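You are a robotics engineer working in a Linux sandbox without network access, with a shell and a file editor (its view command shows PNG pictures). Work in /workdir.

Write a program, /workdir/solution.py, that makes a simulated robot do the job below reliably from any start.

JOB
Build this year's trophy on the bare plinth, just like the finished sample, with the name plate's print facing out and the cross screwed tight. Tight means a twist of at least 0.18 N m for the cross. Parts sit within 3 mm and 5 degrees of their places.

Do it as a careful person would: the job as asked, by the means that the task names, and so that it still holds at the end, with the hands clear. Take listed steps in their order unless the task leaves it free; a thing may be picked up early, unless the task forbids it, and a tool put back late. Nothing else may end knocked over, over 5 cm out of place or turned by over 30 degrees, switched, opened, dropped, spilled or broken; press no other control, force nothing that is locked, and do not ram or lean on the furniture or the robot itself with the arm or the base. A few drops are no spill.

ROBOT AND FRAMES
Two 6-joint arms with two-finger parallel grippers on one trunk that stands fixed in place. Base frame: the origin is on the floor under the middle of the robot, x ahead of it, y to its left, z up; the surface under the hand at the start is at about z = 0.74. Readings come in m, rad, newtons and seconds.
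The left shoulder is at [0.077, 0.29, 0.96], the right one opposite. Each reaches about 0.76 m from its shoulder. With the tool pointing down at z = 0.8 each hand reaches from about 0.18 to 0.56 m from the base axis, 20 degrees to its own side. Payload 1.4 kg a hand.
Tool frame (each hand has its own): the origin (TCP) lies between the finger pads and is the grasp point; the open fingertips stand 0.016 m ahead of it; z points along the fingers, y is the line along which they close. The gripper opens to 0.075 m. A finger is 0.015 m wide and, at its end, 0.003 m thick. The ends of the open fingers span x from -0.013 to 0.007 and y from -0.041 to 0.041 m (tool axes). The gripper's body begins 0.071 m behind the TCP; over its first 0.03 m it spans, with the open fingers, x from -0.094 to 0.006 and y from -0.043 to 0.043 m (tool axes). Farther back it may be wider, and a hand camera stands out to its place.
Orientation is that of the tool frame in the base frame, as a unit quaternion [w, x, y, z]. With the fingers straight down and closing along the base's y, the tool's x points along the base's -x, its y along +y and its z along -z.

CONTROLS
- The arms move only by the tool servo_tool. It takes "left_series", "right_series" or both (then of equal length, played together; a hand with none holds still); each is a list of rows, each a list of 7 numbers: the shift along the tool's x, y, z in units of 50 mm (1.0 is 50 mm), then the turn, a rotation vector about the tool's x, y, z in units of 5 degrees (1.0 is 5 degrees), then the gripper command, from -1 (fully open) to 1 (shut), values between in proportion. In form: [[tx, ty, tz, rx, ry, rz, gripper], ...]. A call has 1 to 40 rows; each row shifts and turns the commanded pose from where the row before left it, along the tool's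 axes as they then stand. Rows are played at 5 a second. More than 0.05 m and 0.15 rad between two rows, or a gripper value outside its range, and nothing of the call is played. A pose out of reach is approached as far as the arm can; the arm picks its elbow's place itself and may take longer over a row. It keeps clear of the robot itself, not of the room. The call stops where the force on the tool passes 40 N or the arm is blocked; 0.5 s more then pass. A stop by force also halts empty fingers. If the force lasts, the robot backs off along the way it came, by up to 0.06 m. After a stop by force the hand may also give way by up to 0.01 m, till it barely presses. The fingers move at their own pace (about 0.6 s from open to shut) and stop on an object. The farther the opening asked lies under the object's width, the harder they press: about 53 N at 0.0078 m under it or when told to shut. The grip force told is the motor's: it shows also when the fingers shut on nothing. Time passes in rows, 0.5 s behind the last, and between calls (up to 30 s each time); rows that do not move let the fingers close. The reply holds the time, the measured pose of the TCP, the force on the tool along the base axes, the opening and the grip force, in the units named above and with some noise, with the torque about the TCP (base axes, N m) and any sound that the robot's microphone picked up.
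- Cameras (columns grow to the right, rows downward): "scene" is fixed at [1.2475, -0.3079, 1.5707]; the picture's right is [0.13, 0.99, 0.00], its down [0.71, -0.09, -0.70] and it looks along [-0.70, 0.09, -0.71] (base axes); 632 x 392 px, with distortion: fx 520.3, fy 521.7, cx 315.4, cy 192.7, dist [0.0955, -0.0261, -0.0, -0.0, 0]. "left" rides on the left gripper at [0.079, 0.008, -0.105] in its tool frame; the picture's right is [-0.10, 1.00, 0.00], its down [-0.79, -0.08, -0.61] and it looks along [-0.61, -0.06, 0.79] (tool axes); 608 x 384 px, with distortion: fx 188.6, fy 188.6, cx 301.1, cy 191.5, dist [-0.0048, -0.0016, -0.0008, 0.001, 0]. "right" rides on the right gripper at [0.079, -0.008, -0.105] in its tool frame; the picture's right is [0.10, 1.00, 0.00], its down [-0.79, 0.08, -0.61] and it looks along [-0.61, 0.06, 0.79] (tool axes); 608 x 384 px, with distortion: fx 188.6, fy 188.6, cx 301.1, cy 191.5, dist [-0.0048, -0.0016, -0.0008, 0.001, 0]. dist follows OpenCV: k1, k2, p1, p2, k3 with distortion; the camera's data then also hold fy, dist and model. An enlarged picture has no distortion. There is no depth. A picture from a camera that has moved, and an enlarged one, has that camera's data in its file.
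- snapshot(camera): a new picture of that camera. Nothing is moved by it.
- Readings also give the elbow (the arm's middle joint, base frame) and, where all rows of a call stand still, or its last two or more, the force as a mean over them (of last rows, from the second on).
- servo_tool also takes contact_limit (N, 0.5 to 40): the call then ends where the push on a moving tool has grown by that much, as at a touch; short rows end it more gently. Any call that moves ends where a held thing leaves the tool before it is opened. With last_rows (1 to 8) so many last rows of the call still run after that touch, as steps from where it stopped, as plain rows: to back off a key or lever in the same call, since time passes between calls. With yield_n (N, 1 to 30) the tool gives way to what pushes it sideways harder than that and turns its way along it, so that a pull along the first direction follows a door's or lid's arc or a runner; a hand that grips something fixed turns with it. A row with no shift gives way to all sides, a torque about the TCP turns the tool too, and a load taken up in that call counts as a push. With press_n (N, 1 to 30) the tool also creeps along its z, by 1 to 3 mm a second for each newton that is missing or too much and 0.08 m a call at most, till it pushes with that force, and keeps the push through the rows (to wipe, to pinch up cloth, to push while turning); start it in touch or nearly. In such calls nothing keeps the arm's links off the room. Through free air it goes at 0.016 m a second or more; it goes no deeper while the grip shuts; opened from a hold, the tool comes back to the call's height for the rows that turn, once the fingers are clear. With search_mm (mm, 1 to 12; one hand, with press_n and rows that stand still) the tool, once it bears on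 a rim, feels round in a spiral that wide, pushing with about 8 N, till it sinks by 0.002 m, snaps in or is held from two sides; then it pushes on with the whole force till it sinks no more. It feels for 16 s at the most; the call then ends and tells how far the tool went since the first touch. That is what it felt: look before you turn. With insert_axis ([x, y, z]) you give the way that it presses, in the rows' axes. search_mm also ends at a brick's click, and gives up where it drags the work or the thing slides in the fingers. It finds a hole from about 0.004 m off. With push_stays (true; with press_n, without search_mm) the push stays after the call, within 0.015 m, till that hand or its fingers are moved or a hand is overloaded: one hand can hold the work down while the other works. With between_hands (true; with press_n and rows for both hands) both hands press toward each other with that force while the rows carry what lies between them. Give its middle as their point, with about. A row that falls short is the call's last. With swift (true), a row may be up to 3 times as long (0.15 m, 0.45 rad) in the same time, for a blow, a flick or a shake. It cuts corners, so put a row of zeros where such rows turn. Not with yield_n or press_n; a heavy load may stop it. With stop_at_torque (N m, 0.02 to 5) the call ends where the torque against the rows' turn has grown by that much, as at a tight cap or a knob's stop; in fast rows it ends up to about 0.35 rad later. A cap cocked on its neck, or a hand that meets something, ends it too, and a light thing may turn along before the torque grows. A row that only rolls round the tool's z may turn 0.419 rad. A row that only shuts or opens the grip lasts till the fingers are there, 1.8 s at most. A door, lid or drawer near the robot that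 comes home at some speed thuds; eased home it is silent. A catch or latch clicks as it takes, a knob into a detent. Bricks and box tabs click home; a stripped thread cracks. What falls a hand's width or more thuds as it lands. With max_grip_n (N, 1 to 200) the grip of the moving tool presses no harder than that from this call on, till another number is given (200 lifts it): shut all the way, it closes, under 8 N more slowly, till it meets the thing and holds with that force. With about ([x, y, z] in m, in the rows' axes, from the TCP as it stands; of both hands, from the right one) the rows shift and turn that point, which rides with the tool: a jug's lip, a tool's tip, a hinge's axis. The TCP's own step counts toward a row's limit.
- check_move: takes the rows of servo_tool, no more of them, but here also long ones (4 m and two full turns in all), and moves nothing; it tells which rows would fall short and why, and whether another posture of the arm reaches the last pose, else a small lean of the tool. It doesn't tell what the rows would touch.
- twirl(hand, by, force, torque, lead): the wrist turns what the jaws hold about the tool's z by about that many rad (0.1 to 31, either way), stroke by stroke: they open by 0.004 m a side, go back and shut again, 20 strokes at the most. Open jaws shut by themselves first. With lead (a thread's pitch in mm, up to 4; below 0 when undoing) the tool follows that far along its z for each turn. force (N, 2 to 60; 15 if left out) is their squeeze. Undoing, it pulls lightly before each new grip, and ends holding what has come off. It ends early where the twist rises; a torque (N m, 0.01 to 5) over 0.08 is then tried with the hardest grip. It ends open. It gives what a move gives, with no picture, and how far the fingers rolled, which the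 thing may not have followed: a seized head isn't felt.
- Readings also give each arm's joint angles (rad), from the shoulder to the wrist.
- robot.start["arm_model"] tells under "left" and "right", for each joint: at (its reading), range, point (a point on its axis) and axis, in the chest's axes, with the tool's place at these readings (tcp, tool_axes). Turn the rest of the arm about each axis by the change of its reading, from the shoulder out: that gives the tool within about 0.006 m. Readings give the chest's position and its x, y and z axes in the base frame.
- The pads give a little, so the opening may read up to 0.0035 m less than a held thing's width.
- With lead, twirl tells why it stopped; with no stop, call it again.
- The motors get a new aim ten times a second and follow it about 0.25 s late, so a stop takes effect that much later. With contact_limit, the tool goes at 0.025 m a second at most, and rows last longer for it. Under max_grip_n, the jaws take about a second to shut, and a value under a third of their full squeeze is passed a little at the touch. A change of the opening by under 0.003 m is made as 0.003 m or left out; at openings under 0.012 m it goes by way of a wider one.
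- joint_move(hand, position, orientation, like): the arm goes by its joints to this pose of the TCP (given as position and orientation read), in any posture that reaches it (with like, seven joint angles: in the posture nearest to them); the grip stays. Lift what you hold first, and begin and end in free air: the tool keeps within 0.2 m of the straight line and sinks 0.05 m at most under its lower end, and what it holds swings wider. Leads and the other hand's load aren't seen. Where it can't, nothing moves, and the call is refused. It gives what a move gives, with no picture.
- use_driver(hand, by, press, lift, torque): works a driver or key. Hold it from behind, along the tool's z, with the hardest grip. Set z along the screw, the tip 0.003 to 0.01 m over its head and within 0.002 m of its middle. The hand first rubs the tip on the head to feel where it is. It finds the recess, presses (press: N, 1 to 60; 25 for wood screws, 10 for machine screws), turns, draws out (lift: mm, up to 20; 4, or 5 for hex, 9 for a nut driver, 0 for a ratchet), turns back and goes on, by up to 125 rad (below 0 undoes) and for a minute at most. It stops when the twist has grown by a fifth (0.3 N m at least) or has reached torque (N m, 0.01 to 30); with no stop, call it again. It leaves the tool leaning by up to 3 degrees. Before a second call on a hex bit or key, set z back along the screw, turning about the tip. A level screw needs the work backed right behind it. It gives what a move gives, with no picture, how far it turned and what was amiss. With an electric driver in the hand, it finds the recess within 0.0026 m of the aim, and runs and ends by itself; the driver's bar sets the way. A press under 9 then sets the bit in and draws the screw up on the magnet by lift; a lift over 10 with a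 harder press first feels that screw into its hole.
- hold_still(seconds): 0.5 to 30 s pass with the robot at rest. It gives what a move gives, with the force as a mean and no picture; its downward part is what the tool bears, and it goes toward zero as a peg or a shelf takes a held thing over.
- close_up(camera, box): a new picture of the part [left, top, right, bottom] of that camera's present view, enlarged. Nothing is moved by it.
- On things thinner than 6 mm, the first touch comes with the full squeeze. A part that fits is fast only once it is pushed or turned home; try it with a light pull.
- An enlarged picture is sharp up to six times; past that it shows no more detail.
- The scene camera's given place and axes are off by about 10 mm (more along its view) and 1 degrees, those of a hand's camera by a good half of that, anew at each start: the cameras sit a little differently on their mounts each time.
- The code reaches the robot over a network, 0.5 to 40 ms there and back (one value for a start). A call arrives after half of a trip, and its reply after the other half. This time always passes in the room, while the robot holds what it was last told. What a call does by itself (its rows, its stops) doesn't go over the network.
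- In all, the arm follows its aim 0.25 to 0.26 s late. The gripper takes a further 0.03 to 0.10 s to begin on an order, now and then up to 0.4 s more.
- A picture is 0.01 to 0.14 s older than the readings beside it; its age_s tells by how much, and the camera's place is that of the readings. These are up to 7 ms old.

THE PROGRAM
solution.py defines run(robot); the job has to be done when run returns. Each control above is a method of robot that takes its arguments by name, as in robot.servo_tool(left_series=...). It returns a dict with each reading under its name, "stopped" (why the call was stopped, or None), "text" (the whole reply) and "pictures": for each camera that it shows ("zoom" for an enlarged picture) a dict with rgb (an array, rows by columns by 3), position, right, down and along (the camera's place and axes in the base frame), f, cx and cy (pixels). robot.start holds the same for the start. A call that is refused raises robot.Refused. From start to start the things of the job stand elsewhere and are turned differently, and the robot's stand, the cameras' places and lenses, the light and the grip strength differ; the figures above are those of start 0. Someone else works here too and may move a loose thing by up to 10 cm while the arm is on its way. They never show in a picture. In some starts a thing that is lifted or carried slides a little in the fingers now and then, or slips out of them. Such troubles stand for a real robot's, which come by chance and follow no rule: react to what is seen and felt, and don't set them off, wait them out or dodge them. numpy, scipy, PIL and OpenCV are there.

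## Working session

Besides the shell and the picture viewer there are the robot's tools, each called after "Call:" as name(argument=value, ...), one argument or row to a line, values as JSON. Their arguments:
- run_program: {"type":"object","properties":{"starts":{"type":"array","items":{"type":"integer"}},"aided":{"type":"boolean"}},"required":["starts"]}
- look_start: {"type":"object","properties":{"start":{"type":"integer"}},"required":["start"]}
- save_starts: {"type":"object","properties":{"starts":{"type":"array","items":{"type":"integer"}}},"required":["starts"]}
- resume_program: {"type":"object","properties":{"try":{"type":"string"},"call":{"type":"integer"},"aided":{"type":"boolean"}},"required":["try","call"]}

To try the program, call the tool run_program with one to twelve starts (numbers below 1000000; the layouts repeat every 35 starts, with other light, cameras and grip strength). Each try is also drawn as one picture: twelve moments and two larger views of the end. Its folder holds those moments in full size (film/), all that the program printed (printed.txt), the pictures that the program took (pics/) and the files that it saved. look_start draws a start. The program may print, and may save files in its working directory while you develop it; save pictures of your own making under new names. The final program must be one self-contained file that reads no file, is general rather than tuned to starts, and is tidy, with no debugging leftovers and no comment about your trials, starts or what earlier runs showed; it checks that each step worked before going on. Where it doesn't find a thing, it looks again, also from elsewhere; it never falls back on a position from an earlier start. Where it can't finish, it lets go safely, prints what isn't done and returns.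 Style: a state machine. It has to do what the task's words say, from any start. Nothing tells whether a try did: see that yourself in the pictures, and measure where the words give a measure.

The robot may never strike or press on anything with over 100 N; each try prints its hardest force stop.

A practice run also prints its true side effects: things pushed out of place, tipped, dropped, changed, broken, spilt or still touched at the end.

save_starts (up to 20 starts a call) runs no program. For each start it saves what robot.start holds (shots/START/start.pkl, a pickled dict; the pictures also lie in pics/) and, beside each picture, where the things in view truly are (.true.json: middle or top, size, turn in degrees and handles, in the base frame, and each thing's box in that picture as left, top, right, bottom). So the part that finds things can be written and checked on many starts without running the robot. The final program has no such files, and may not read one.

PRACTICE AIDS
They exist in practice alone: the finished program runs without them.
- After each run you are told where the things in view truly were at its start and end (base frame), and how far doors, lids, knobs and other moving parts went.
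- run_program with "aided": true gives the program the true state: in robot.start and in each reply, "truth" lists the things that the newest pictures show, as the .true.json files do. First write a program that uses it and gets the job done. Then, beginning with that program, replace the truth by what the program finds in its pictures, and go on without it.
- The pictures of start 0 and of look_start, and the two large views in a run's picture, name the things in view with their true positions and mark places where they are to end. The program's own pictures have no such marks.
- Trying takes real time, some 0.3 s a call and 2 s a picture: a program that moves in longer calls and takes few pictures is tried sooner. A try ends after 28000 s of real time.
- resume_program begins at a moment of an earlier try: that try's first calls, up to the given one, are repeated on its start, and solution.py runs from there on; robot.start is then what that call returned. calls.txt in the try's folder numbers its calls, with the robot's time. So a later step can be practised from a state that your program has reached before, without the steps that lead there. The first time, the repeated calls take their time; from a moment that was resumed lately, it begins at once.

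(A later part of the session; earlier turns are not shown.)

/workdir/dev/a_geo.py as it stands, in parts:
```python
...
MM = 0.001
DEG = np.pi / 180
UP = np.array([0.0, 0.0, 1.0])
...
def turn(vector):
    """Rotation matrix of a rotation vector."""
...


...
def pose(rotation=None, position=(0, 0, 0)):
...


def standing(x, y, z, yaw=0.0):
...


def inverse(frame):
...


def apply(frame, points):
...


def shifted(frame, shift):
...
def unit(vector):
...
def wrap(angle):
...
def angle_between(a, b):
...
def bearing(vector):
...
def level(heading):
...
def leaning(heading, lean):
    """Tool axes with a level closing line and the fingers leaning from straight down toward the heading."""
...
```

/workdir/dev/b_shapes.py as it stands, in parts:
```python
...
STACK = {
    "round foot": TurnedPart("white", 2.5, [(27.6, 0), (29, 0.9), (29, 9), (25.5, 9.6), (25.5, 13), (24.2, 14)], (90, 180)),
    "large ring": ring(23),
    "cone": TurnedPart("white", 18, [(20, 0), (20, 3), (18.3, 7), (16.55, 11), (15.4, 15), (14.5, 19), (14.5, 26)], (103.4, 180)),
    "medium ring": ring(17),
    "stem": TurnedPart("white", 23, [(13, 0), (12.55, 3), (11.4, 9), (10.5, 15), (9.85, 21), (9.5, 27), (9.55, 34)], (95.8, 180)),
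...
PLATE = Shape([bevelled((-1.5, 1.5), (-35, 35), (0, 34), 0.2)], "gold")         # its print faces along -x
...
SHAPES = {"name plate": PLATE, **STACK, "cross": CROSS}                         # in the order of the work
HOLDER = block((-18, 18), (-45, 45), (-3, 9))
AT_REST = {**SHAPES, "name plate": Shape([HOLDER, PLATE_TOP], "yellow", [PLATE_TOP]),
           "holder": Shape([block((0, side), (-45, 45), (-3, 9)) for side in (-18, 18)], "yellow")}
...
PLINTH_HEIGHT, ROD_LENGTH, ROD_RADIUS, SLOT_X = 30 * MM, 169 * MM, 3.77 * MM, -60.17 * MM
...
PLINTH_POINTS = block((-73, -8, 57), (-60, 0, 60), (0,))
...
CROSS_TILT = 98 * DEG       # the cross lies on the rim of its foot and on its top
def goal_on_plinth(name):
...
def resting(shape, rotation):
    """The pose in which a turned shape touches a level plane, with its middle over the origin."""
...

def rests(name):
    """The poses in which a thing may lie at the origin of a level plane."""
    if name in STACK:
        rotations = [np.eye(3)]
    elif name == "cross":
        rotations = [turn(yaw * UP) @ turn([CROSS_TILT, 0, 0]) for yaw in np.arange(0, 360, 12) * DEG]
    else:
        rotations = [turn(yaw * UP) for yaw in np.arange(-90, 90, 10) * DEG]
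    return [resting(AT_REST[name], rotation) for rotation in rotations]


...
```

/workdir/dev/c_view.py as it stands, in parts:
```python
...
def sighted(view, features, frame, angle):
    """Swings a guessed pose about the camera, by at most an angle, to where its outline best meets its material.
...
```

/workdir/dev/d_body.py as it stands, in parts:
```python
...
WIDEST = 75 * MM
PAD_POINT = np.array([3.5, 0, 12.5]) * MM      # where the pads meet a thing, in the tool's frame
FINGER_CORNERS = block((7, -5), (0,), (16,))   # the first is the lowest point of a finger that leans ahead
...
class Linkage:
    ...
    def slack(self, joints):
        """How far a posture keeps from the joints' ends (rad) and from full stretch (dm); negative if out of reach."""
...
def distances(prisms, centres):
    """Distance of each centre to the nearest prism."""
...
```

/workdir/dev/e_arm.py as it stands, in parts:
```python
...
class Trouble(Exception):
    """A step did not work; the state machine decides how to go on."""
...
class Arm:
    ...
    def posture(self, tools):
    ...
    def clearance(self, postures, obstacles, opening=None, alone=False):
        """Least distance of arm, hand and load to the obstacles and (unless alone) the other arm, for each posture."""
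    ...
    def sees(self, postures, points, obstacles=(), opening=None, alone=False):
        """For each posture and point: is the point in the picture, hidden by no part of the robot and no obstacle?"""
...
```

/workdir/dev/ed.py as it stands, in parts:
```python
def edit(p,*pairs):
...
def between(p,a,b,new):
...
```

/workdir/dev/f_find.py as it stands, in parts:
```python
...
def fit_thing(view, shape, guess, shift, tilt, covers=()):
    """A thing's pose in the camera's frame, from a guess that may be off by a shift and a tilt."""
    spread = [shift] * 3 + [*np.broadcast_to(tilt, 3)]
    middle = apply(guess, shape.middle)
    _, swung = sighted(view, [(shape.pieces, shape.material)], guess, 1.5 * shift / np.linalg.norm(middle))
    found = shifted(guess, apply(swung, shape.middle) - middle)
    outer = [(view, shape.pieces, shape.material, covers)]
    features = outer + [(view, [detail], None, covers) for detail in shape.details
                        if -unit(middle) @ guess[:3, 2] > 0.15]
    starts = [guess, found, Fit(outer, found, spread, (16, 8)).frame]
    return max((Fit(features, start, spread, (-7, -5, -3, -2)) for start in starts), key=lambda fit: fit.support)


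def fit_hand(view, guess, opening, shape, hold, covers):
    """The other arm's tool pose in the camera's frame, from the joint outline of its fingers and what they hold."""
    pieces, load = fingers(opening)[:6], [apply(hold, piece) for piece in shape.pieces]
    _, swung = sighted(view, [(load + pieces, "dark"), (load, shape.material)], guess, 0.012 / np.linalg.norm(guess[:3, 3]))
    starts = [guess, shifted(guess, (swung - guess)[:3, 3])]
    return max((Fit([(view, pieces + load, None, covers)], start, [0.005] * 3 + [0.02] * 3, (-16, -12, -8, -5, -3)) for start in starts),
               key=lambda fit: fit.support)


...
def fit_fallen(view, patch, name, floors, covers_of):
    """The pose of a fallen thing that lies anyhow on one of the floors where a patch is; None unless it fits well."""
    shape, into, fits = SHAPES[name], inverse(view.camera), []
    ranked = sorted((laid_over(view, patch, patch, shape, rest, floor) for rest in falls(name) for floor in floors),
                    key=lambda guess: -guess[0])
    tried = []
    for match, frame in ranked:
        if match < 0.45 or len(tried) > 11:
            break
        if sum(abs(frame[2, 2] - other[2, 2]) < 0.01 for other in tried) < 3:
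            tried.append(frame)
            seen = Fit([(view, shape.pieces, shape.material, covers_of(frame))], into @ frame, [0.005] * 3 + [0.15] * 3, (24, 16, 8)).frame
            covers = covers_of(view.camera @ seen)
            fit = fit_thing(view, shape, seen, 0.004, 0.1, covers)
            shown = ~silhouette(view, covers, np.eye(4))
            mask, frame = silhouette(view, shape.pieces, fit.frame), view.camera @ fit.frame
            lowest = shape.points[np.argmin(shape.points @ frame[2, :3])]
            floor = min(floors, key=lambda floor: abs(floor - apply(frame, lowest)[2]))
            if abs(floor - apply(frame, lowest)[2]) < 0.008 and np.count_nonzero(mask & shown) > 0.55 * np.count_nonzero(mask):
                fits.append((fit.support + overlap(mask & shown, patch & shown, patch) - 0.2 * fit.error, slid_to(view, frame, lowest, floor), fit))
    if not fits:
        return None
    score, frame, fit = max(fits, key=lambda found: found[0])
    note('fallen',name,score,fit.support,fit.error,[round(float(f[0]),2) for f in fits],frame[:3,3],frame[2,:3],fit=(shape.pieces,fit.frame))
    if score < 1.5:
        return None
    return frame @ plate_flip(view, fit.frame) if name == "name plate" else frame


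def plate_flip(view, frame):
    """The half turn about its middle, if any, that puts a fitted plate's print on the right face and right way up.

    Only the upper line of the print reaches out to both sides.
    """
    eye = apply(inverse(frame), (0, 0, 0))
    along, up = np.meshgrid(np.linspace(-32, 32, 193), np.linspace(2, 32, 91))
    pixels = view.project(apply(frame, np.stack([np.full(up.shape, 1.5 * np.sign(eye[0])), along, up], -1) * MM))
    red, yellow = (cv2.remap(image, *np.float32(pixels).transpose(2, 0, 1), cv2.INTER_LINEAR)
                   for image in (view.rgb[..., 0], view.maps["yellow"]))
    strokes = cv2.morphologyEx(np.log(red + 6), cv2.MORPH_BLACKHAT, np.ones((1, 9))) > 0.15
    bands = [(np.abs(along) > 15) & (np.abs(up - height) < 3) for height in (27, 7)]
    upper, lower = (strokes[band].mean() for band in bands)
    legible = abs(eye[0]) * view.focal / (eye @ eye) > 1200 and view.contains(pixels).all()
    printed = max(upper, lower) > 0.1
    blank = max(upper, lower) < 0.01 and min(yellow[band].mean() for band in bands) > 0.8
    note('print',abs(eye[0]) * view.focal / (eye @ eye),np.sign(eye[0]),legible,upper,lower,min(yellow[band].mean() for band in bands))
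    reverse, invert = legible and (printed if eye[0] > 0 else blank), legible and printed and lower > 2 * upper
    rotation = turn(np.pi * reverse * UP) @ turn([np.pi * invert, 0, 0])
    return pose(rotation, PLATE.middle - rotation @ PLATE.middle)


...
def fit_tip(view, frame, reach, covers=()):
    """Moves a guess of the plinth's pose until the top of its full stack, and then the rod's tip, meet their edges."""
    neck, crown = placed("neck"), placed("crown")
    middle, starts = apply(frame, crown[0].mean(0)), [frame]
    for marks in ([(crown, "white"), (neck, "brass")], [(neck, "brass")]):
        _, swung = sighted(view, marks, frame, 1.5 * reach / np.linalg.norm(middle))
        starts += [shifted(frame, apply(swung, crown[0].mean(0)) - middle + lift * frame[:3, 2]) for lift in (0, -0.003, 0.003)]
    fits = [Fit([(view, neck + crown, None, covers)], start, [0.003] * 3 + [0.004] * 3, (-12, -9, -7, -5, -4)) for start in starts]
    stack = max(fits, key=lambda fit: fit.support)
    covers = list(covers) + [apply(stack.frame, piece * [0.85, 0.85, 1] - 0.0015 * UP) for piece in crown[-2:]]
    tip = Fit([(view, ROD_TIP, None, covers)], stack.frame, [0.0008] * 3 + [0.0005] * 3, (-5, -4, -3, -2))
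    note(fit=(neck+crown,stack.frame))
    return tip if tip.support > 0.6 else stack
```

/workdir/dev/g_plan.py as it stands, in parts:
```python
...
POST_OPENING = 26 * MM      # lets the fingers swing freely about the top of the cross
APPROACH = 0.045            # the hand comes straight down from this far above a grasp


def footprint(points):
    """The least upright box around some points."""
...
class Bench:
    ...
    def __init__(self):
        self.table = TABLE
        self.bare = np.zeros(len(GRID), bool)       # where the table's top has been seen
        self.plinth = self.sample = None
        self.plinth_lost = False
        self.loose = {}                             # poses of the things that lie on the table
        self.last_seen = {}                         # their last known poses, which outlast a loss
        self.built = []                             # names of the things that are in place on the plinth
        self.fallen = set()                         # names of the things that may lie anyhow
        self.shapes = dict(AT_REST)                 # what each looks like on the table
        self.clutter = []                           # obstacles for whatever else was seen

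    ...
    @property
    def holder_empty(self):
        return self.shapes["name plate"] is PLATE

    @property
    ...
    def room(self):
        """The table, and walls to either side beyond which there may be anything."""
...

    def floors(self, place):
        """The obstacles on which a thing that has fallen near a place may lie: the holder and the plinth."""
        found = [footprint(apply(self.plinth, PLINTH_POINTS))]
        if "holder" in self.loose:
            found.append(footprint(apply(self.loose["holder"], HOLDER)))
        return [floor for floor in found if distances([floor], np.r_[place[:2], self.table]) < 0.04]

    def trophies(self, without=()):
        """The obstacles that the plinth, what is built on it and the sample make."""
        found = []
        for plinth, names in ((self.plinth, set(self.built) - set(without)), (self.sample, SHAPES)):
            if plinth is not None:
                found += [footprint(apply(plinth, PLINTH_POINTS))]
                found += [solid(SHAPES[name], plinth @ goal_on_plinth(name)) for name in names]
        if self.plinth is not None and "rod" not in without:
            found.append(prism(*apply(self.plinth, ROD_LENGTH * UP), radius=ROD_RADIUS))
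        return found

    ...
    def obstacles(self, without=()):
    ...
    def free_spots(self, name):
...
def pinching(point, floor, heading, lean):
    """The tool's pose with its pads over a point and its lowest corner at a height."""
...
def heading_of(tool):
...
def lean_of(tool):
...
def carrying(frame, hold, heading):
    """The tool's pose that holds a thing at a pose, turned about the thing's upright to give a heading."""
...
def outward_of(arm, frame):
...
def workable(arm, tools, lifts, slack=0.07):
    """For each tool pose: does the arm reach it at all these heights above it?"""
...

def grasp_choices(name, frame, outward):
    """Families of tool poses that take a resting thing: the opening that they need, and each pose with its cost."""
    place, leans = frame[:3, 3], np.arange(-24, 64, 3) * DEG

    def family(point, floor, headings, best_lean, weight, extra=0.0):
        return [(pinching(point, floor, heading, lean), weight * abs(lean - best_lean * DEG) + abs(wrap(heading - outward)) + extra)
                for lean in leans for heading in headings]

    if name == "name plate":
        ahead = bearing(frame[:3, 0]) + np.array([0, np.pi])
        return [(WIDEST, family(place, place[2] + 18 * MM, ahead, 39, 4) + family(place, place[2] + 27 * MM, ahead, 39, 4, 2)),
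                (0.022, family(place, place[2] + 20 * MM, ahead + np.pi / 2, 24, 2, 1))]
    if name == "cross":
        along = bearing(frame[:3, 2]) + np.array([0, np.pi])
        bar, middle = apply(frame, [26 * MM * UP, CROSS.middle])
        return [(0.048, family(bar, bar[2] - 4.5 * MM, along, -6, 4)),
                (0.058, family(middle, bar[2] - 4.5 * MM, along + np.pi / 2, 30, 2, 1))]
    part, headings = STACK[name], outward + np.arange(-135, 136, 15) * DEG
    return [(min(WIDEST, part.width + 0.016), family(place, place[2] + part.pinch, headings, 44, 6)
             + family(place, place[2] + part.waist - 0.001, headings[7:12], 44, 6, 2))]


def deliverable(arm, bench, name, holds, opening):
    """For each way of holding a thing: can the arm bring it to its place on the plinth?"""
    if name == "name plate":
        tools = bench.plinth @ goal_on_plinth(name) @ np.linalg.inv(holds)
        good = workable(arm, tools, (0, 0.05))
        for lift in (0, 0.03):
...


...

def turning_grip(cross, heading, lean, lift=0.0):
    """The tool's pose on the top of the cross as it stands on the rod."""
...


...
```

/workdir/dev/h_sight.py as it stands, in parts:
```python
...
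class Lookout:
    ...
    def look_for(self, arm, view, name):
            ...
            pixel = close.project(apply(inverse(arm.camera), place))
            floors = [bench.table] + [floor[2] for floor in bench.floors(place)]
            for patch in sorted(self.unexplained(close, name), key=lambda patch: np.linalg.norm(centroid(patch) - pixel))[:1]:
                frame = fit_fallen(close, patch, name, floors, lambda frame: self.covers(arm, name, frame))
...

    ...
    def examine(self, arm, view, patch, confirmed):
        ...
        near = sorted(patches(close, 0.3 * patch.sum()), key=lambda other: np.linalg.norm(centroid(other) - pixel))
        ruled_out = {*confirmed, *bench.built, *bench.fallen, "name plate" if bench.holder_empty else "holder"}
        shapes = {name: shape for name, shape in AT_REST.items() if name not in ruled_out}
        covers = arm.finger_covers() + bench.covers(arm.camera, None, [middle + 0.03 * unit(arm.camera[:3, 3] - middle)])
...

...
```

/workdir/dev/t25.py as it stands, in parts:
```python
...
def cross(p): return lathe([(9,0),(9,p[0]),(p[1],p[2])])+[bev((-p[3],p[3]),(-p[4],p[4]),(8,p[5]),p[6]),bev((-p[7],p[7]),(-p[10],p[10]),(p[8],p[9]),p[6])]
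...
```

```bash
cd /workdir && cat dev/x_dev.py dev/x_truth.py dev/e20.py dev/e27.py dev/e26.py dev/ck.py dev/ed.py; cat l.sh
```

```text
import pickle,os,time,traceback
np.set_printoptions(precision=2,suppress=True,linewidth=200)
DEV=dict(calls=0,shots=[],t0=time.time())
def LOG(*a):
    if 'solution' in globals().get('__file__','solution'): print(*a,file=open('log.txt','a'))
    else: print(*a)
class Counted:
    def __init__(s,r): s.r=r;s.start=r.start;s.Refused=r.Refused
    def __getattr__(s,n):
        def f(**k):
            if n=='servo_tool' and DEV.get('slip') is not None:
                key=DEV['slip'][0]+'_series';R=k.get(key,())
                if len(R)>=8:
                    i=int(DEV['slip'][1]*(len(R)-4))
                    for r in R[i:i+3]: r[6]=max(-1,1-2*(DEV['slip'][2]+.008)/WIDEST)
                    LOG('   DROP at row %d of %d'%(i,len(R)));DEV['slip']=None
            DEV['calls']+=1;x=getattr(s.r,n)(**k)
            if x.get('stopped') or 'sound' in x['text'].lower(): print('   !',DEV['calls'],x.get('stopped'),[l for l in x['text'].split('\n') if 'sound' in l.lower()])
            for t in x.get('truth',()): DEV.setdefault('T',{})[t['name']]=t
            return x
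        return f
    def __reduce__(s): return (int,())
def note(*a,shot=None,**k):
    if shot:
        A,p=shot;DEV['shots'].append(dict(pic={k:v for k,v in p.items() if k!='rgb'},jpg=cv2.imencode('.png',p['rgb'])[1],side=A.side,links=A.links,camera=A.camera,mount=A.mount,w=A.opening,call=DEV['calls'],colour=A.table_colour,fits=[],notes=[]));return
    text=' '.join('%.2f'%x if isinstance(x,float) else str(x) for x in a)
    if k and DEV['shots']: DEV['shots'][-1]['fits']+=list(k.values());DEV['shots'][-1]['notes'].append(text)
    if a: LOG('%d[%d]'%(DEV['calls'],len(DEV['shots'])-1),text)
def checkpoint(J,label):
    for A in J.arms: A.reply={k:v for k,v in A.reply.items() if k!='pictures'}
    pickle.dump((J.__dict__ and flat(J),DEV['calls'],DEV.get('T')),open('ck_%04d_%s.pkl'%(DEV['calls'],label.replace(' ','_')),'wb'))
class Pk(pickle.Pickler):
    def persistent_id(s,o): return o.__name__ if isinstance(o,type) and globals().get(o.__name__) is o and o.__module__==__name__ else None
class Up(pickle.Unpickler):
    def persistent_load(s,n): return globals()[n]
def flat(J):
    import io;b=io.BytesIO();Pk(b).dump(J);return b.getvalue()
def restore(path,robot):
    if '*' in path:
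        import glob
        return restore(min(glob.glob(path),key=lambda p:sum(np.abs(np.array(A.reply[A.side+'_joint angles'])-robot.start[A.side+'_joint angles']).sum() for A in restore(p,None).arms)),robot)
    import io;b,DEV['calls'],DEV['T']=pickle.load(open(path,'rb'));J=Up(io.BytesIO(b)).load()
    for A in J.arms: A.robot=robot;A.__dict__.setdefault("weight",0.)
    return J
def run(robot):
    robot=Counted(robot);DEV['T']={t['name']:t for t in robot.start.get('truth',())}
    try: main(robot)
    except Exception: traceback.print_exc()
    pickle.dump(DEV['shots'],open('shots.pkl','wb'));pickle.dump(DEV.get('nudges'),open('nudges.pkl','wb'));print('real time %.0f'%(time.time()-DEV['t0']))
def weigh(A,name):
    if not WEIGH: return
    A.ease();q=A.joints;r=[]
    for s in (1,-1,1,-1,1,-1):
        A.follow([q+s*np.array([0,0,.012,.02,0,0])],.01);A.play([A.aim]*2);r.append(A.aim-A.motors-SAG)
    A.move([q]);g=-A.linkage.weight_torques(q,1.)/STIFFNESS
    print('   weigh',name,'model %.2f'%A.weight,'J3,J4:',(np.mean(r,0)/g)[2:4])
WEIGH=False
_restore=restore
def restore(path,robot):
    J=_restore(path,robot);d=J.bench.__dict__
    if 'shapes' not in d: d['shapes']=dict(AT_REST);d['fallen']=set();d['shapes'].update({'name plate':PLATE} if d.pop('holder_empty') else {})
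    else: d['shapes']={**AT_REST,**({'name plate':PLATE} if len(d['shapes']['name plate'].pieces)==1 else {})}
    return J

def true_frame(n,t,table=.74):
    x,y,z=t['centre'];yaw=t['yaw']*DEG
    if n=='cross': return standing(x,y,z+table-.74,yaw)@pose(turn([t['tilt']*DEG,0,0]))@pose(None,(0,0,-.02))
    if n in('name plate','holder'): return standing(x,y,table+.003,yaw+np.pi/2)
    if n in('bare plinth','finished trophy'): return standing(x,y,table+.03,yaw+np.pi/2)@pose(None,(.008,0,0))
    return standing(x,y,table)
def fill(B,T,plinth=False):
    P=true_frame('bare plinth',T['bare plinth'])
    if plinth: B.plinth=P
    d=B.plinth[:3,3]-P[:3,3]
    for n,t in T.items():
        if n in SHAPES and n not in B.built: B.loose[n]=shifted(true_frame(n,t),d)
    B.sample=true_frame('finished trophy',T['finished trophy']) if 'finished trophy' in T else shifted(P,(.4,.08,0))
    B.bare=(GRID[:,1]>P[1,3]-.6)&(GRID[:,1]<P[1,3]+.6)&(GRID[:,0]>P[0,3]-.22)
    B.clutter=[prism(P[0,3]+.225,P[1,3]+.29,.785,.04,.08),prism(P[0,3]+.37,P[1,3]-.49,.93,radius=.06)]
def compare(B,T):
    for n in ['bare plinth','finished trophy',*SHAPES]:
        f={'bare plinth':B.plinth,'finished trophy':B.sample}.get(n,B.loose.get(n))
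        if n not in T or f is None: print('   cmp',n,'found' if f is not None else 'MISSING','' if n in T else 'no truth');continue
        t=true_frame(n,T[n]);print('   cmp',n,((f-t)[:3,3]/MM).round(0),'%.0f'%(turn_vector(f[:3,:3]@t[:3,:3].T)[2]/DEG),end=';')
    print('\n   clutter',np.array(B.clutter))
STOP_AFTER=5
def peek(J,n):
    if not DEV.get('T'): return
    T={t['name']:t for t in J.robot.snapshot(camera='scene').get('truth',())}
    LOG('      truth',[(t['centre'],t['yaw'],t['tilt']) for t in (T.get(n),T.get('bare plinth')) if t])
def main(robot):
    if RESUME: J=restore(RESUME,robot);J.robot=robot
    else: J=Job(robot)
    J.run()
STOP_AFTER=5
def peek(J,n): pass
def main(robot):
    J=Job(robot);J.calibrate();B=J.bench;L=J.lookout;L.survey(list(SHAPES));rng=np.random.default_rng(int(B.plinth[0,3]*1e7))
    n=J.name='name plate';J.pick();A=J.arm;J.check_hold();p0=J.held[:3,3]
    u=rng.random()
    if u<.6:
        A.glide([shifted(A.tool,rng.uniform((-.008,-.008,-.02),(.008,.008,.03)))],.004)
    else:
        L.rest(A.other,B.obstacles());A.load=None;DEV['slip']=A.side,rng.uniform(.1,.7),J.width
        try: A.go(A.posture(B.plinth@pose(None,(SLOT_X,0,.04))@inverse(J.hold)),B.obstacles())
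        except Trouble as e: print(e)
    J.release();robot.hold_still(seconds=2)
    A.glide([shifted(A.tool,.03*UP)],free=True);L.rest(A,B.obstacles())
    T={t['name']:t for t in robot.snapshot(camera='scene').get('truth',())};t=T.get(n)
    print('DROP u %.2f'%u,'from',p0.round(3),'->',t,T.get('plate holder'));DEV['T'].update(T)
    checkpoint(J,'DROPPED')
    if not t: return
    c=np.array(t['centre'])+[0,0,B.table-.74];pts=c+block((-55,55),(-55,55),(-10,20))
    for k in range(5):
        ch=L.high_viewpoints(A,3000,c) if k<2 else L.viewpoints(A,B.obstacles(),c+[-.12,-.1,.06],c+[.05,.1,.14],3000,c)
        ch=ch[A.sees(ch,pts,B.trophies()).mean(1)>.9]
        if not len(ch): continue
        A.go(ch[0],B.unknown() if k<2 else B.obstacles());A.look();note('wide');A.look(pts,1.1);note('close',k)
    checkpoint(J,'LOOKED')
STOP_AFTER=5
def peek(J,n): pass
def main(robot):
    J=Job(robot);J.calibrate();B=J.bench;J.lookout.survey(list(SHAPES));rng=np.random.default_rng(int(B.plinth[0,3]*1e6))
    for n in SHAPES:
        try:
            J.name=n
            if n not in B.loose: continue
            st=State.PICK
            for k in range(4):
                if st is not State.ROUTE and n in B.loose: st=J.pick()
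            A=J.arm;J.check_hold();p0=J.held[:3,3]
            if not deliverable(A,B,n,J.hold[None],J.width)[0]: J.set_down();del B.loose[n];continue
            J.lookout.rest(A.other,B.obstacles());tip=B.plinth@pose(None,ROD_LENGTH*UP)
            goal=B.plinth@pose(None,(SLOT_X,0,.04))@inverse(J.hold) if n=='name plate' else shifted(carrying(tip,J.hold,outward_of(A,tip)),.04*UP)
            if n=='name plate': A.load=None
            u=rng.random();DEV['slip']=A.side,u,J.width
            A.go(A.posture(goal),B.obstacles());J.release();robot.hold_still(seconds=2)
            T={t['name']:t for t in robot.snapshot(camera='scene').get('truth',())};t=T.get(n)
            print('DROP',n,'u %.2f'%u,'from',p0[:2].round(2),'plinth',B.plinth[:2,3].round(2),'->',t and (t['centre'],t['yaw'],t['tilt']))
            if t: B.clutter.append(prism(*t['centre'][:2],t['centre'][2]+.02,radius=.025))
        except Trouble as e:
            print(n,e);DEV['slip']=None
            if J.hold is not None: J.release()
import sys,glob,time
sys.path[:0]=['/workdir','/workdir/dev']
for f in 'a_geo b_shapes c_view d_body e_arm f_find g_plan h_sight i_job x_truth x_dev'.split(): exec(compile(open('/workdir/dev/%s.py'%f).read(),f,'exec'),globals())
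def ck(run,call):
    return restore(sorted(glob.glob('/workdir/runs/%s/ck_%04d*'%(run,call)),key=os.path.getmtime)[-1],None)
def shots(run):
    S=pickle.load(open('/workdir/runs/%s/shots.pkl'%run,'rb'));return S
def view_of(s):
    return View(dict(s['pic'],rgb=cv2.imdecode(s['jpg'],1)),s['camera'],s['colour'])
def edit(p,*pairs):
    p='/workdir/dev/'+p+'.py';s=open(p).read()
    for a,b in pairs:
        assert s.count(a)==1,(p,a,s.count(a))
        s=s.replace(a,b)
    open(p,'w').write(s)
def between(p,a,b,new):
    p='/workdir/dev/'+p+'.py';s=open(p).read();i=s.index(a);j=s.index(b,i) if b else len(s);open(p,'w').write(s[:i]+new+s[j:])
cat /workdir/runs/$1/log.txt 2>/dev/null | sed 's/  */ /g' | grep -v '^$' | cut -c1-${2:-200}
```

```bash
cd /workdir && cp -r dev bak/dev_6
cat > /tmp/e.py <<'E'
import sys;sys.path.insert(0,'/workdir/dev')
from ed import *
edit('b_shapes',('''def rests(name):''','''def stable_ups(name, side):
    """The directions in a thing's own frame that may point up as it lies still, the handiest first.

    A turned part can lie with any side up, so that side is given.
    """
    if name == "name plate":
        return np.array([UP, (-1, 0, 0), (1, 0, 0)])
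    tilts = (CROSS_TILT, -CROSS_TILT, 0) if name == "cross" else np.array((0, *STACK[name].tilts)) * DEG
    side = level(np.pi / 2 if name == "cross" else bearing(side))
    return np.array([np.sin(tilt) * side + np.cos(tilt) * UP for tilt in tilts])


def swung(shape, rotation):
    """The change of pose that turns a shape about its middle."""
    return pose(rotation, shape.middle - rotation @ shape.middle)


def levelled(name, frame):
    """A measured pose, set exactly into a stable rest if it is nearly in one."""
    up = frame[2, :3]
    rest = max(stable_ups(name, up), key=lambda rest: rest @ up)
    return frame @ swung(SHAPES[name], turn(np.cross(rest, up))) if angle_between(rest, up) < 0.08 else frame


def lookalikes(name, frame):
    """A pose and, where it looks the same, that pose end over end: for an even part, or a plate that hides its print."""
    even = frame[2, 0] > 0.5 if name == "name plate" else name in STACK and 180 not in STACK[name].tilts and frame[2, 2] < 0.9
    return [frame, frame @ swung(SHAPES[name], turn([np.pi, 0, 0]))] if even else [frame]


def rests(name):'''))
edit('f_find',('''    rotation = turn(np.pi * reverse * UP) @ turn([np.pi * invert, 0, 0])
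    return pose(rotation, PLATE.middle - rotation @ PLATE.middle)''','''    return swung(PLATE, turn(np.pi * reverse * UP) @ turn([np.pi * invert, 0, 0]))'''),
('''    _, swung = sighted(view, [(shape.pieces, shape.material)], guess, 1.5 * shift / np.linalg.norm(middle))
    found = shifted(guess, apply(swung, shape.middle) - middle)''','''    _, aimed = sighted(view, [(shape.pieces, shape.material)], guess, 1.5 * shift / np.linalg.norm(middle))
    found = shifted(guess, apply(aimed, shape.middle) - middle)'''),
('''    _, swung = sighted(view, [(load + pieces, "dark")''','''    _, aimed = sighted(view, [(load + pieces, "dark")'''),
('(swung - guess)[:3, 3]','(aimed - guess)[:3, 3]'),
('''        _, swung = sighted(view, marks, frame, 1.5''','''        _, aimed = sighted(view, marks, frame, 1.5'''),
('apply(swung, crown[0].mean(0))','apply(aimed, crown[0].mean(0))'),
('''    return frame @ plate_flip(view, fit.frame) if name == "name plate" else frame''','''    return levelled(name, frame @ plate_flip(view, fit.frame) if name == "name plate" else frame)'''),
)
edit('g_plan',('''        self.fallen = set()                         # names of the things that may lie anyhow
        self.shapes = dict(AT_REST)                 # what each looks like on the table
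''','''        self.fallen = set()                         # names of the things that may lie anyhow; the plate once it is out
'''),
('''    def holder_empty(self):
        return self.shapes["name plate"] is PLATE
''','''    def shapes(self):
        """What each thing looks like on the table."""
        return {**AT_REST, **{name: SHAPES[name] for name in self.fallen}}
'''),
('''    def floors(self, place):
        """The obstacles on which a thing that has fallen near a place may lie: the holder and the plinth."""
        found = [footprint(apply(self.plinth, PLINTH_POINTS))]
        if "holder" in self.loose:
            found.append(footprint(apply(self.loose["holder"], HOLDER)))
        return [floor for floor in found if distances([floor], np.r_[place[:2], self.table]) < 0.04]
''','''    def floors(self, place):
        """The obstacles on which a thing near a place may lie, by name."""
        found = {"table": self.room()[0], "plinth": footprint(apply(self.plinth, PLINTH_POINTS))}
        if "holder" in self.loose:
            found["holder"] = footprint(apply(self.loose["holder"], HOLDER))
        return {name: floor for name, floor in found.items() if distances([floor], np.r_[place[:2], self.table]) < 0.04}
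'''),
('''                found += [footprint(apply(plinth, PLINTH_POINTS))]
''','''                found += [footprint(apply(plinth, PLINTH_POINTS))] * (plinth is self.sample or "plinth" not in without)
'''),
('''def grasp_choices(name, frame, outward):
    """Families of tool poses that take a resting thing: the opening that they need, and each pose with its cost."""
    place, leans = frame[:3, 3], np.arange(-24, 64, 3) * DEG

    def family(point, floor, headings, best_lean, weight, extra=0.0):
        return [(pinching(point, floor, heading, lean), weight * abs(lean - best_lean * DEG) + abs(wrap(heading - outward)) + extra)
                for lean in leans for heading in headings]

    if name == "name plate":
''','''def odd_grasp_choices(name, frame, outward):
    """The grasps on a thing that is tipped over: pinches along a nearly level line, at some heights (mm) on its own axis."""
    shape, (x, y, z) = SHAPES[name], frame[:3, :3].T
    floor = apply(frame, shape.points)[:, 2].min() + SKIM
    if name == "name plate":
        pinches = [(WIDEST, y, (24, 30, 17, 10, 4)), (0.05, z, (17,)), (0.022, x, (26,))]
    elif name == "cross":
        pinches = [(0.048, x, (26,)), (0.058, z, (20,)), (POST_OPENING, y, (26,))]
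    else:
        lines = [unit(np.cross(z, UP))] if abs(z[2]) < 0.95 else [unit(np.cross(z, level(outward + aside))) for aside in np.arange(6) * 30 * DEG]
        pinches = [(min(WIDEST, 2 * shape.radius + 0.016), line, ((shape.belly if z[2] < -0.9 else shape.waist) / MM,)) for line in lines]

    def choice(point, line, lean, extra):
        axes = leaning(bearing(line) - np.pi / 2, lean)
        axes = turn(np.arcsin(line[2]) * np.cross(axes[:, 1], UP)) @ axes
        position = point - axes @ PAD_POINT
        position[2] = max(position[2], floor - np.min(FINGER_CORNERS @ axes[2]))
        tool = pose(axes, position)
        return tool, 2 * abs(angle_between(axes[:, 2], -z) - 42 * DEG) + abs(wrap(heading_of(tool) - outward)) + extra

    return [(opening, [choice(apply(frame, height * MM * UP), sign * line, lean, 0.7 * rank)
                       for rank, height in enumerate(heights) for sign in (1, -1) for lean in LEANS])
            for opening, line, heights in pinches if abs(line[2]) < 0.75]


def grasp_choices(name, frame, outward):
    """Families of tool poses that take a resting thing: the opening that they need, and each pose with its cost."""
    place = frame[:3, 3]

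    def family(point, floor, headings, best_lean, weight, extra=0.0):
        return [(pinching(point, floor, heading, lean), weight * abs(lean - best_lean * DEG) + abs(wrap(heading - outward)) + extra)
                for lean in LEANS for heading in headings]

    if (abs(frame[2, 1]) < 0.98 if name == "cross" else frame[2, 2] < 0.998):
        return odd_grasp_choices(name, frame, outward)
    if name == "name plate":
'''),
('''APPROACH = 0.045            # the hand comes straight down from this far above a grasp
''','''APPROACH = 0.045            # the hand comes straight down from this far above a grasp
SKIM = 1.5 * MM             # the fingertips are aligned no lower than this over what a thing lies on
LEANS = np.arange(-24, 64, 3) * DEG
'''))
between('g_plan','def deliverable(','def turning_grip(','''def deliverable(arm, bench, name, holds, opening, caution=1.0):
    """For each way of holding a thing: can the arm bring it to its place on the plinth?"""
    if name == "name plate":
        tools = bench.plinth @ goal_on_plinth(name) @ np.linalg.inv(holds)
        good = workable(arm, tools, (0, 0.05), 0.07 * caution) & (np.abs(holds[:, 1, 1]) > 0.9)
        good &= (tools @ arm.mount)[:, 2, 3] > bench.plinth[2, 3] + 0.02 * caution
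        for lift in (0, 0.03):
            postures = arm.posture(shifted(tools[good], lift * UP))
            good[good] = arm.clearance(postures, bench.obstacles([name]), opening, alone=True) > 0.006 * caution
        return good
    tip = bench.plinth @ pose(None, ROD_LENGTH * UP)
    tools = [carrying(tip, hold, outward_of(arm, tip)) for hold in holds]
    least, most = (60, 180) if name == "cross" else (33, 68)
    steep = np.array([least < lean_of(tool) / DEG < most and abs(tool[2, 1]) < 0.3 for tool in tools])
    return steep & workable(arm, tools, (0.04, 0, -0.01) if name == "cross" else (0.04, 0, -0.05))


def layable(name, hold):
    """The rests (rank and upward direction) in which a hand can leave a thing that it holds so."""
    ups = stable_ups(name, -hold[2, :3])
    return [(rank, up) for rank, (up, (x, y, z)) in enumerate(zip(ups, ups @ hold[:3, :3].T))
            if abs(y) < 0.4 and -30 * DEG < np.arctan2(-x, -z) < 60 * DEG]


Grasp = namedtuple("Grasp", "cost arm frame hold opening")


def plan_grasps(arms, bench, name, frame):
    """The ways to take a thing, the best first. Those that lead straight to its place come before all others."""
    grasps, shape = [], SHAPES[name]
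    marks, lowest = apply(frame, (shape.middle + shape.corners) / 2), apply(frame, shape.points)[:, 2].min()
    under, floor = min(bench.floors(frame[:3, 3]).items(), key=lambda item: abs(item[1][2] - lowest))
    floors = [np.r_[each[:2], min(each[2], lowest), each[3:]] for each in (floor, bench.room()[0])]
    things = bench.things([name, under]) + bench.room()[1:]
    for arm in arms:
        for opening, choices in grasp_choices(name, frame, outward_of(arm, frame)):
            tools, costs = map(np.array, zip(*choices))
            keep = workable(arm, tools, (0, APPROACH), 0.015)
            if not keep.any():
                continue
            tools, holds, postures = tools[keep], np.linalg.inv(tools[keep]) @ frame, arm.posture(tools[keep])
            gaps = np.minimum(*(arm.clearance(arm.posture(shifted(tools, lift * UP)), things, opening, alone=True)
                                for lift in (0, APPROACH)))
            heights = arm.clearance(postures, floors, opening, alone=True)
            hidden = sum(weight * ~arm.sees(arm.posture(shifted(tools, lift * UP)), marks, things, opening, True).all(1)
                         for lift, weight in ((APPROACH, 4), (0.004, 2)))
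            detours = np.array([0 if direct else 2 + min([rank for rank, _ in layable(name, hold)], default=9)
                                for hold, direct in zip(holds, deliverable(arm, bench, name, holds, opening))])
            reach = np.linalg.norm(frame[:2, 3] - arm.linkage.base[:2])
            cramped = (250 * np.maximum(0.02 - gaps, 0) + 60 * np.maximum(0.08 - arm.linkage.slack(postures), 0)
                       + 500 * np.maximum(0.003 - heights, 0))
            costs = costs[keep] + cramped + hidden + 3 * reach + 10 * detours
            grasps += [Grasp(costs[index], arm, frame, holds[index], opening)
                       for index in np.flatnonzero((gaps > 0.003) & (heights > 0.0005))]
    return sorted(grasps, key=lambda grasp: grasp.cost)


def plan_relay(arm, bench, name, hold):
    """A pose on free table in which the arm can leave a thing, for a better grasp."""
    arms, trials = (arm, arm.other), []
    taken_along = {"name plate": (1, 0, -1), "cross": UP}.get(name, -UP)
    for _, up in layable(name, hold):
        rest = resting(SHAPES[name], Rotation.align_vectors([UP], [up])[0].as_matrix())
        frames = np.array([standing(*spot, yaw) @ rest for spot in bench.free_spots(name) for yaw in np.arange(0, 360, 20) * DEG]
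                          ).reshape(-1, 4, 4)
        frames = frames[workable(arm, frames @ inverse(hold), (0, APPROACH), 0.12)]
        postures, opening = arm.posture(frames @ inverse(hold)), min(arm.opening + 0.016, WIDEST)
        gaps = arm.clearance(postures, bench.things([name]) + bench.room()[1:], opening, True)
        fine = (gaps > 0.015) & (arm.clearance(postures, bench.room()[:1], opening, True) > -0.002)
        frames, gaps = frames[fine], gaps[fine]
        costs = [min(6 * abs(np.linalg.norm(frame[:2, 3] - each.linkage.base[:2]) - 0.42)
                     + np.hypot(*way[:2]) * abs(wrap(bearing(way) - outward_of(each, frame))) for each in arms)
                 + 0.5 * abs(wrap(heading_of(frame @ inverse(hold)) - outward_of(arm, frame))) - 50 * min(gap, 0.04)
                 for frame, way, gap in zip(frames, frames[:, :3, :3] @ taken_along, gaps)]
        trials += [grasp for index in np.argsort(costs)[:10] for grasp in plan_grasps(arms, bench, name, frames[index])[:1]]
    if not trials:
        raise Trouble("there is no free place to put the %s" % name)
    return min(trials, key=lambda grasp: grasp.cost).frame


''')
edit('h_sight',('''            floors = [bench.table] + [floor[2] for floor in bench.floors(place)]
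''','''            floors = [floor[2] for floor in bench.floors(place).values()]
'''),
('''"name plate" if bench.holder_empty else "holder"}
        shapes''','''*["holder"] * ("name plate" not in bench.fallen)}
        shapes'''))
E
python3 /tmp/e.py; cat dev/t28.py
```

```text
from util import *
import lay
def note(*a,**k): pass
load(globals(),'a_geo','b_shapes','c_view','d_body','e_arm','f_find','g_plan','x_truth')
class R: pass
for s in map(int,sys.argv[1:]) if sys.argv[1:] else range(35):
    T=lay.truth(s)
    if 'bare plinth' not in T: T['bare plinth']=dict(centre=[.57,-.01 if s==9 else -.11,.84],yaw=-90)
    r=R();r.start=lay.start(s);arms=[Arm(r,x) for x in('left','right')];arms[0].other,arms[1].other=arms[::-1];B=Bench();fill(B,T,True);out=[]
    t0=time.time()
    for n in SHAPES:
        F=B.loose[n]
        for k in range(3):
            g=plan_grasps(arms,B,n,F)
            if not g: out.append(n[:7]+':NONE');break
            g=g[0];t=F@inverse(g.hold);out.append('%s%s%.0f'%('' if g.direct else '*',g.arm.side[0],lean_of(t)/DEG)+('(%.0f)'%(g.cost%20) if g.cost%20>5 else ''))
            if g.direct: break
            g.arm.opening=g.opening-.016
            try: F=plan_relay(g.arm,B,n,g.hold,F);out.append('->(%.2f %.2f)'%tuple(F[:2,3]))
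            except Trouble as e: out.append(str(e));break
        if n=='name plate': B.loose['holder']=B.loose[n]
        del B.loose[n];B.built.append(n)
    c=B.plinth@goal_on_plinth('cross')
    try:
        A,l,hs=plan_strokes(arms,B,c);h=hs[0];A.opening=.026;out.append('| %s%.0f %.0f'%(A.side[0],l/DEG,(h-outward_of(A,c))/DEG))
        t=plan_hold_down(A.other,B,A.posture(np.array([turning_grip(c,h,l) for h in hs[::5]])));out.append('hold %.0f %.0f %s'%(lean_of(t)/DEG,(heading_of(t)-outward_of(A.other,c))/DEG,np.round(apply(inverse(B.plinth)@t,PAD_POINT)[:2]/MM)))
    except Trouble as e: out.append(str(e))
    print(s,' '.join(out),'%.1fs'%(time.time()-t0))
```

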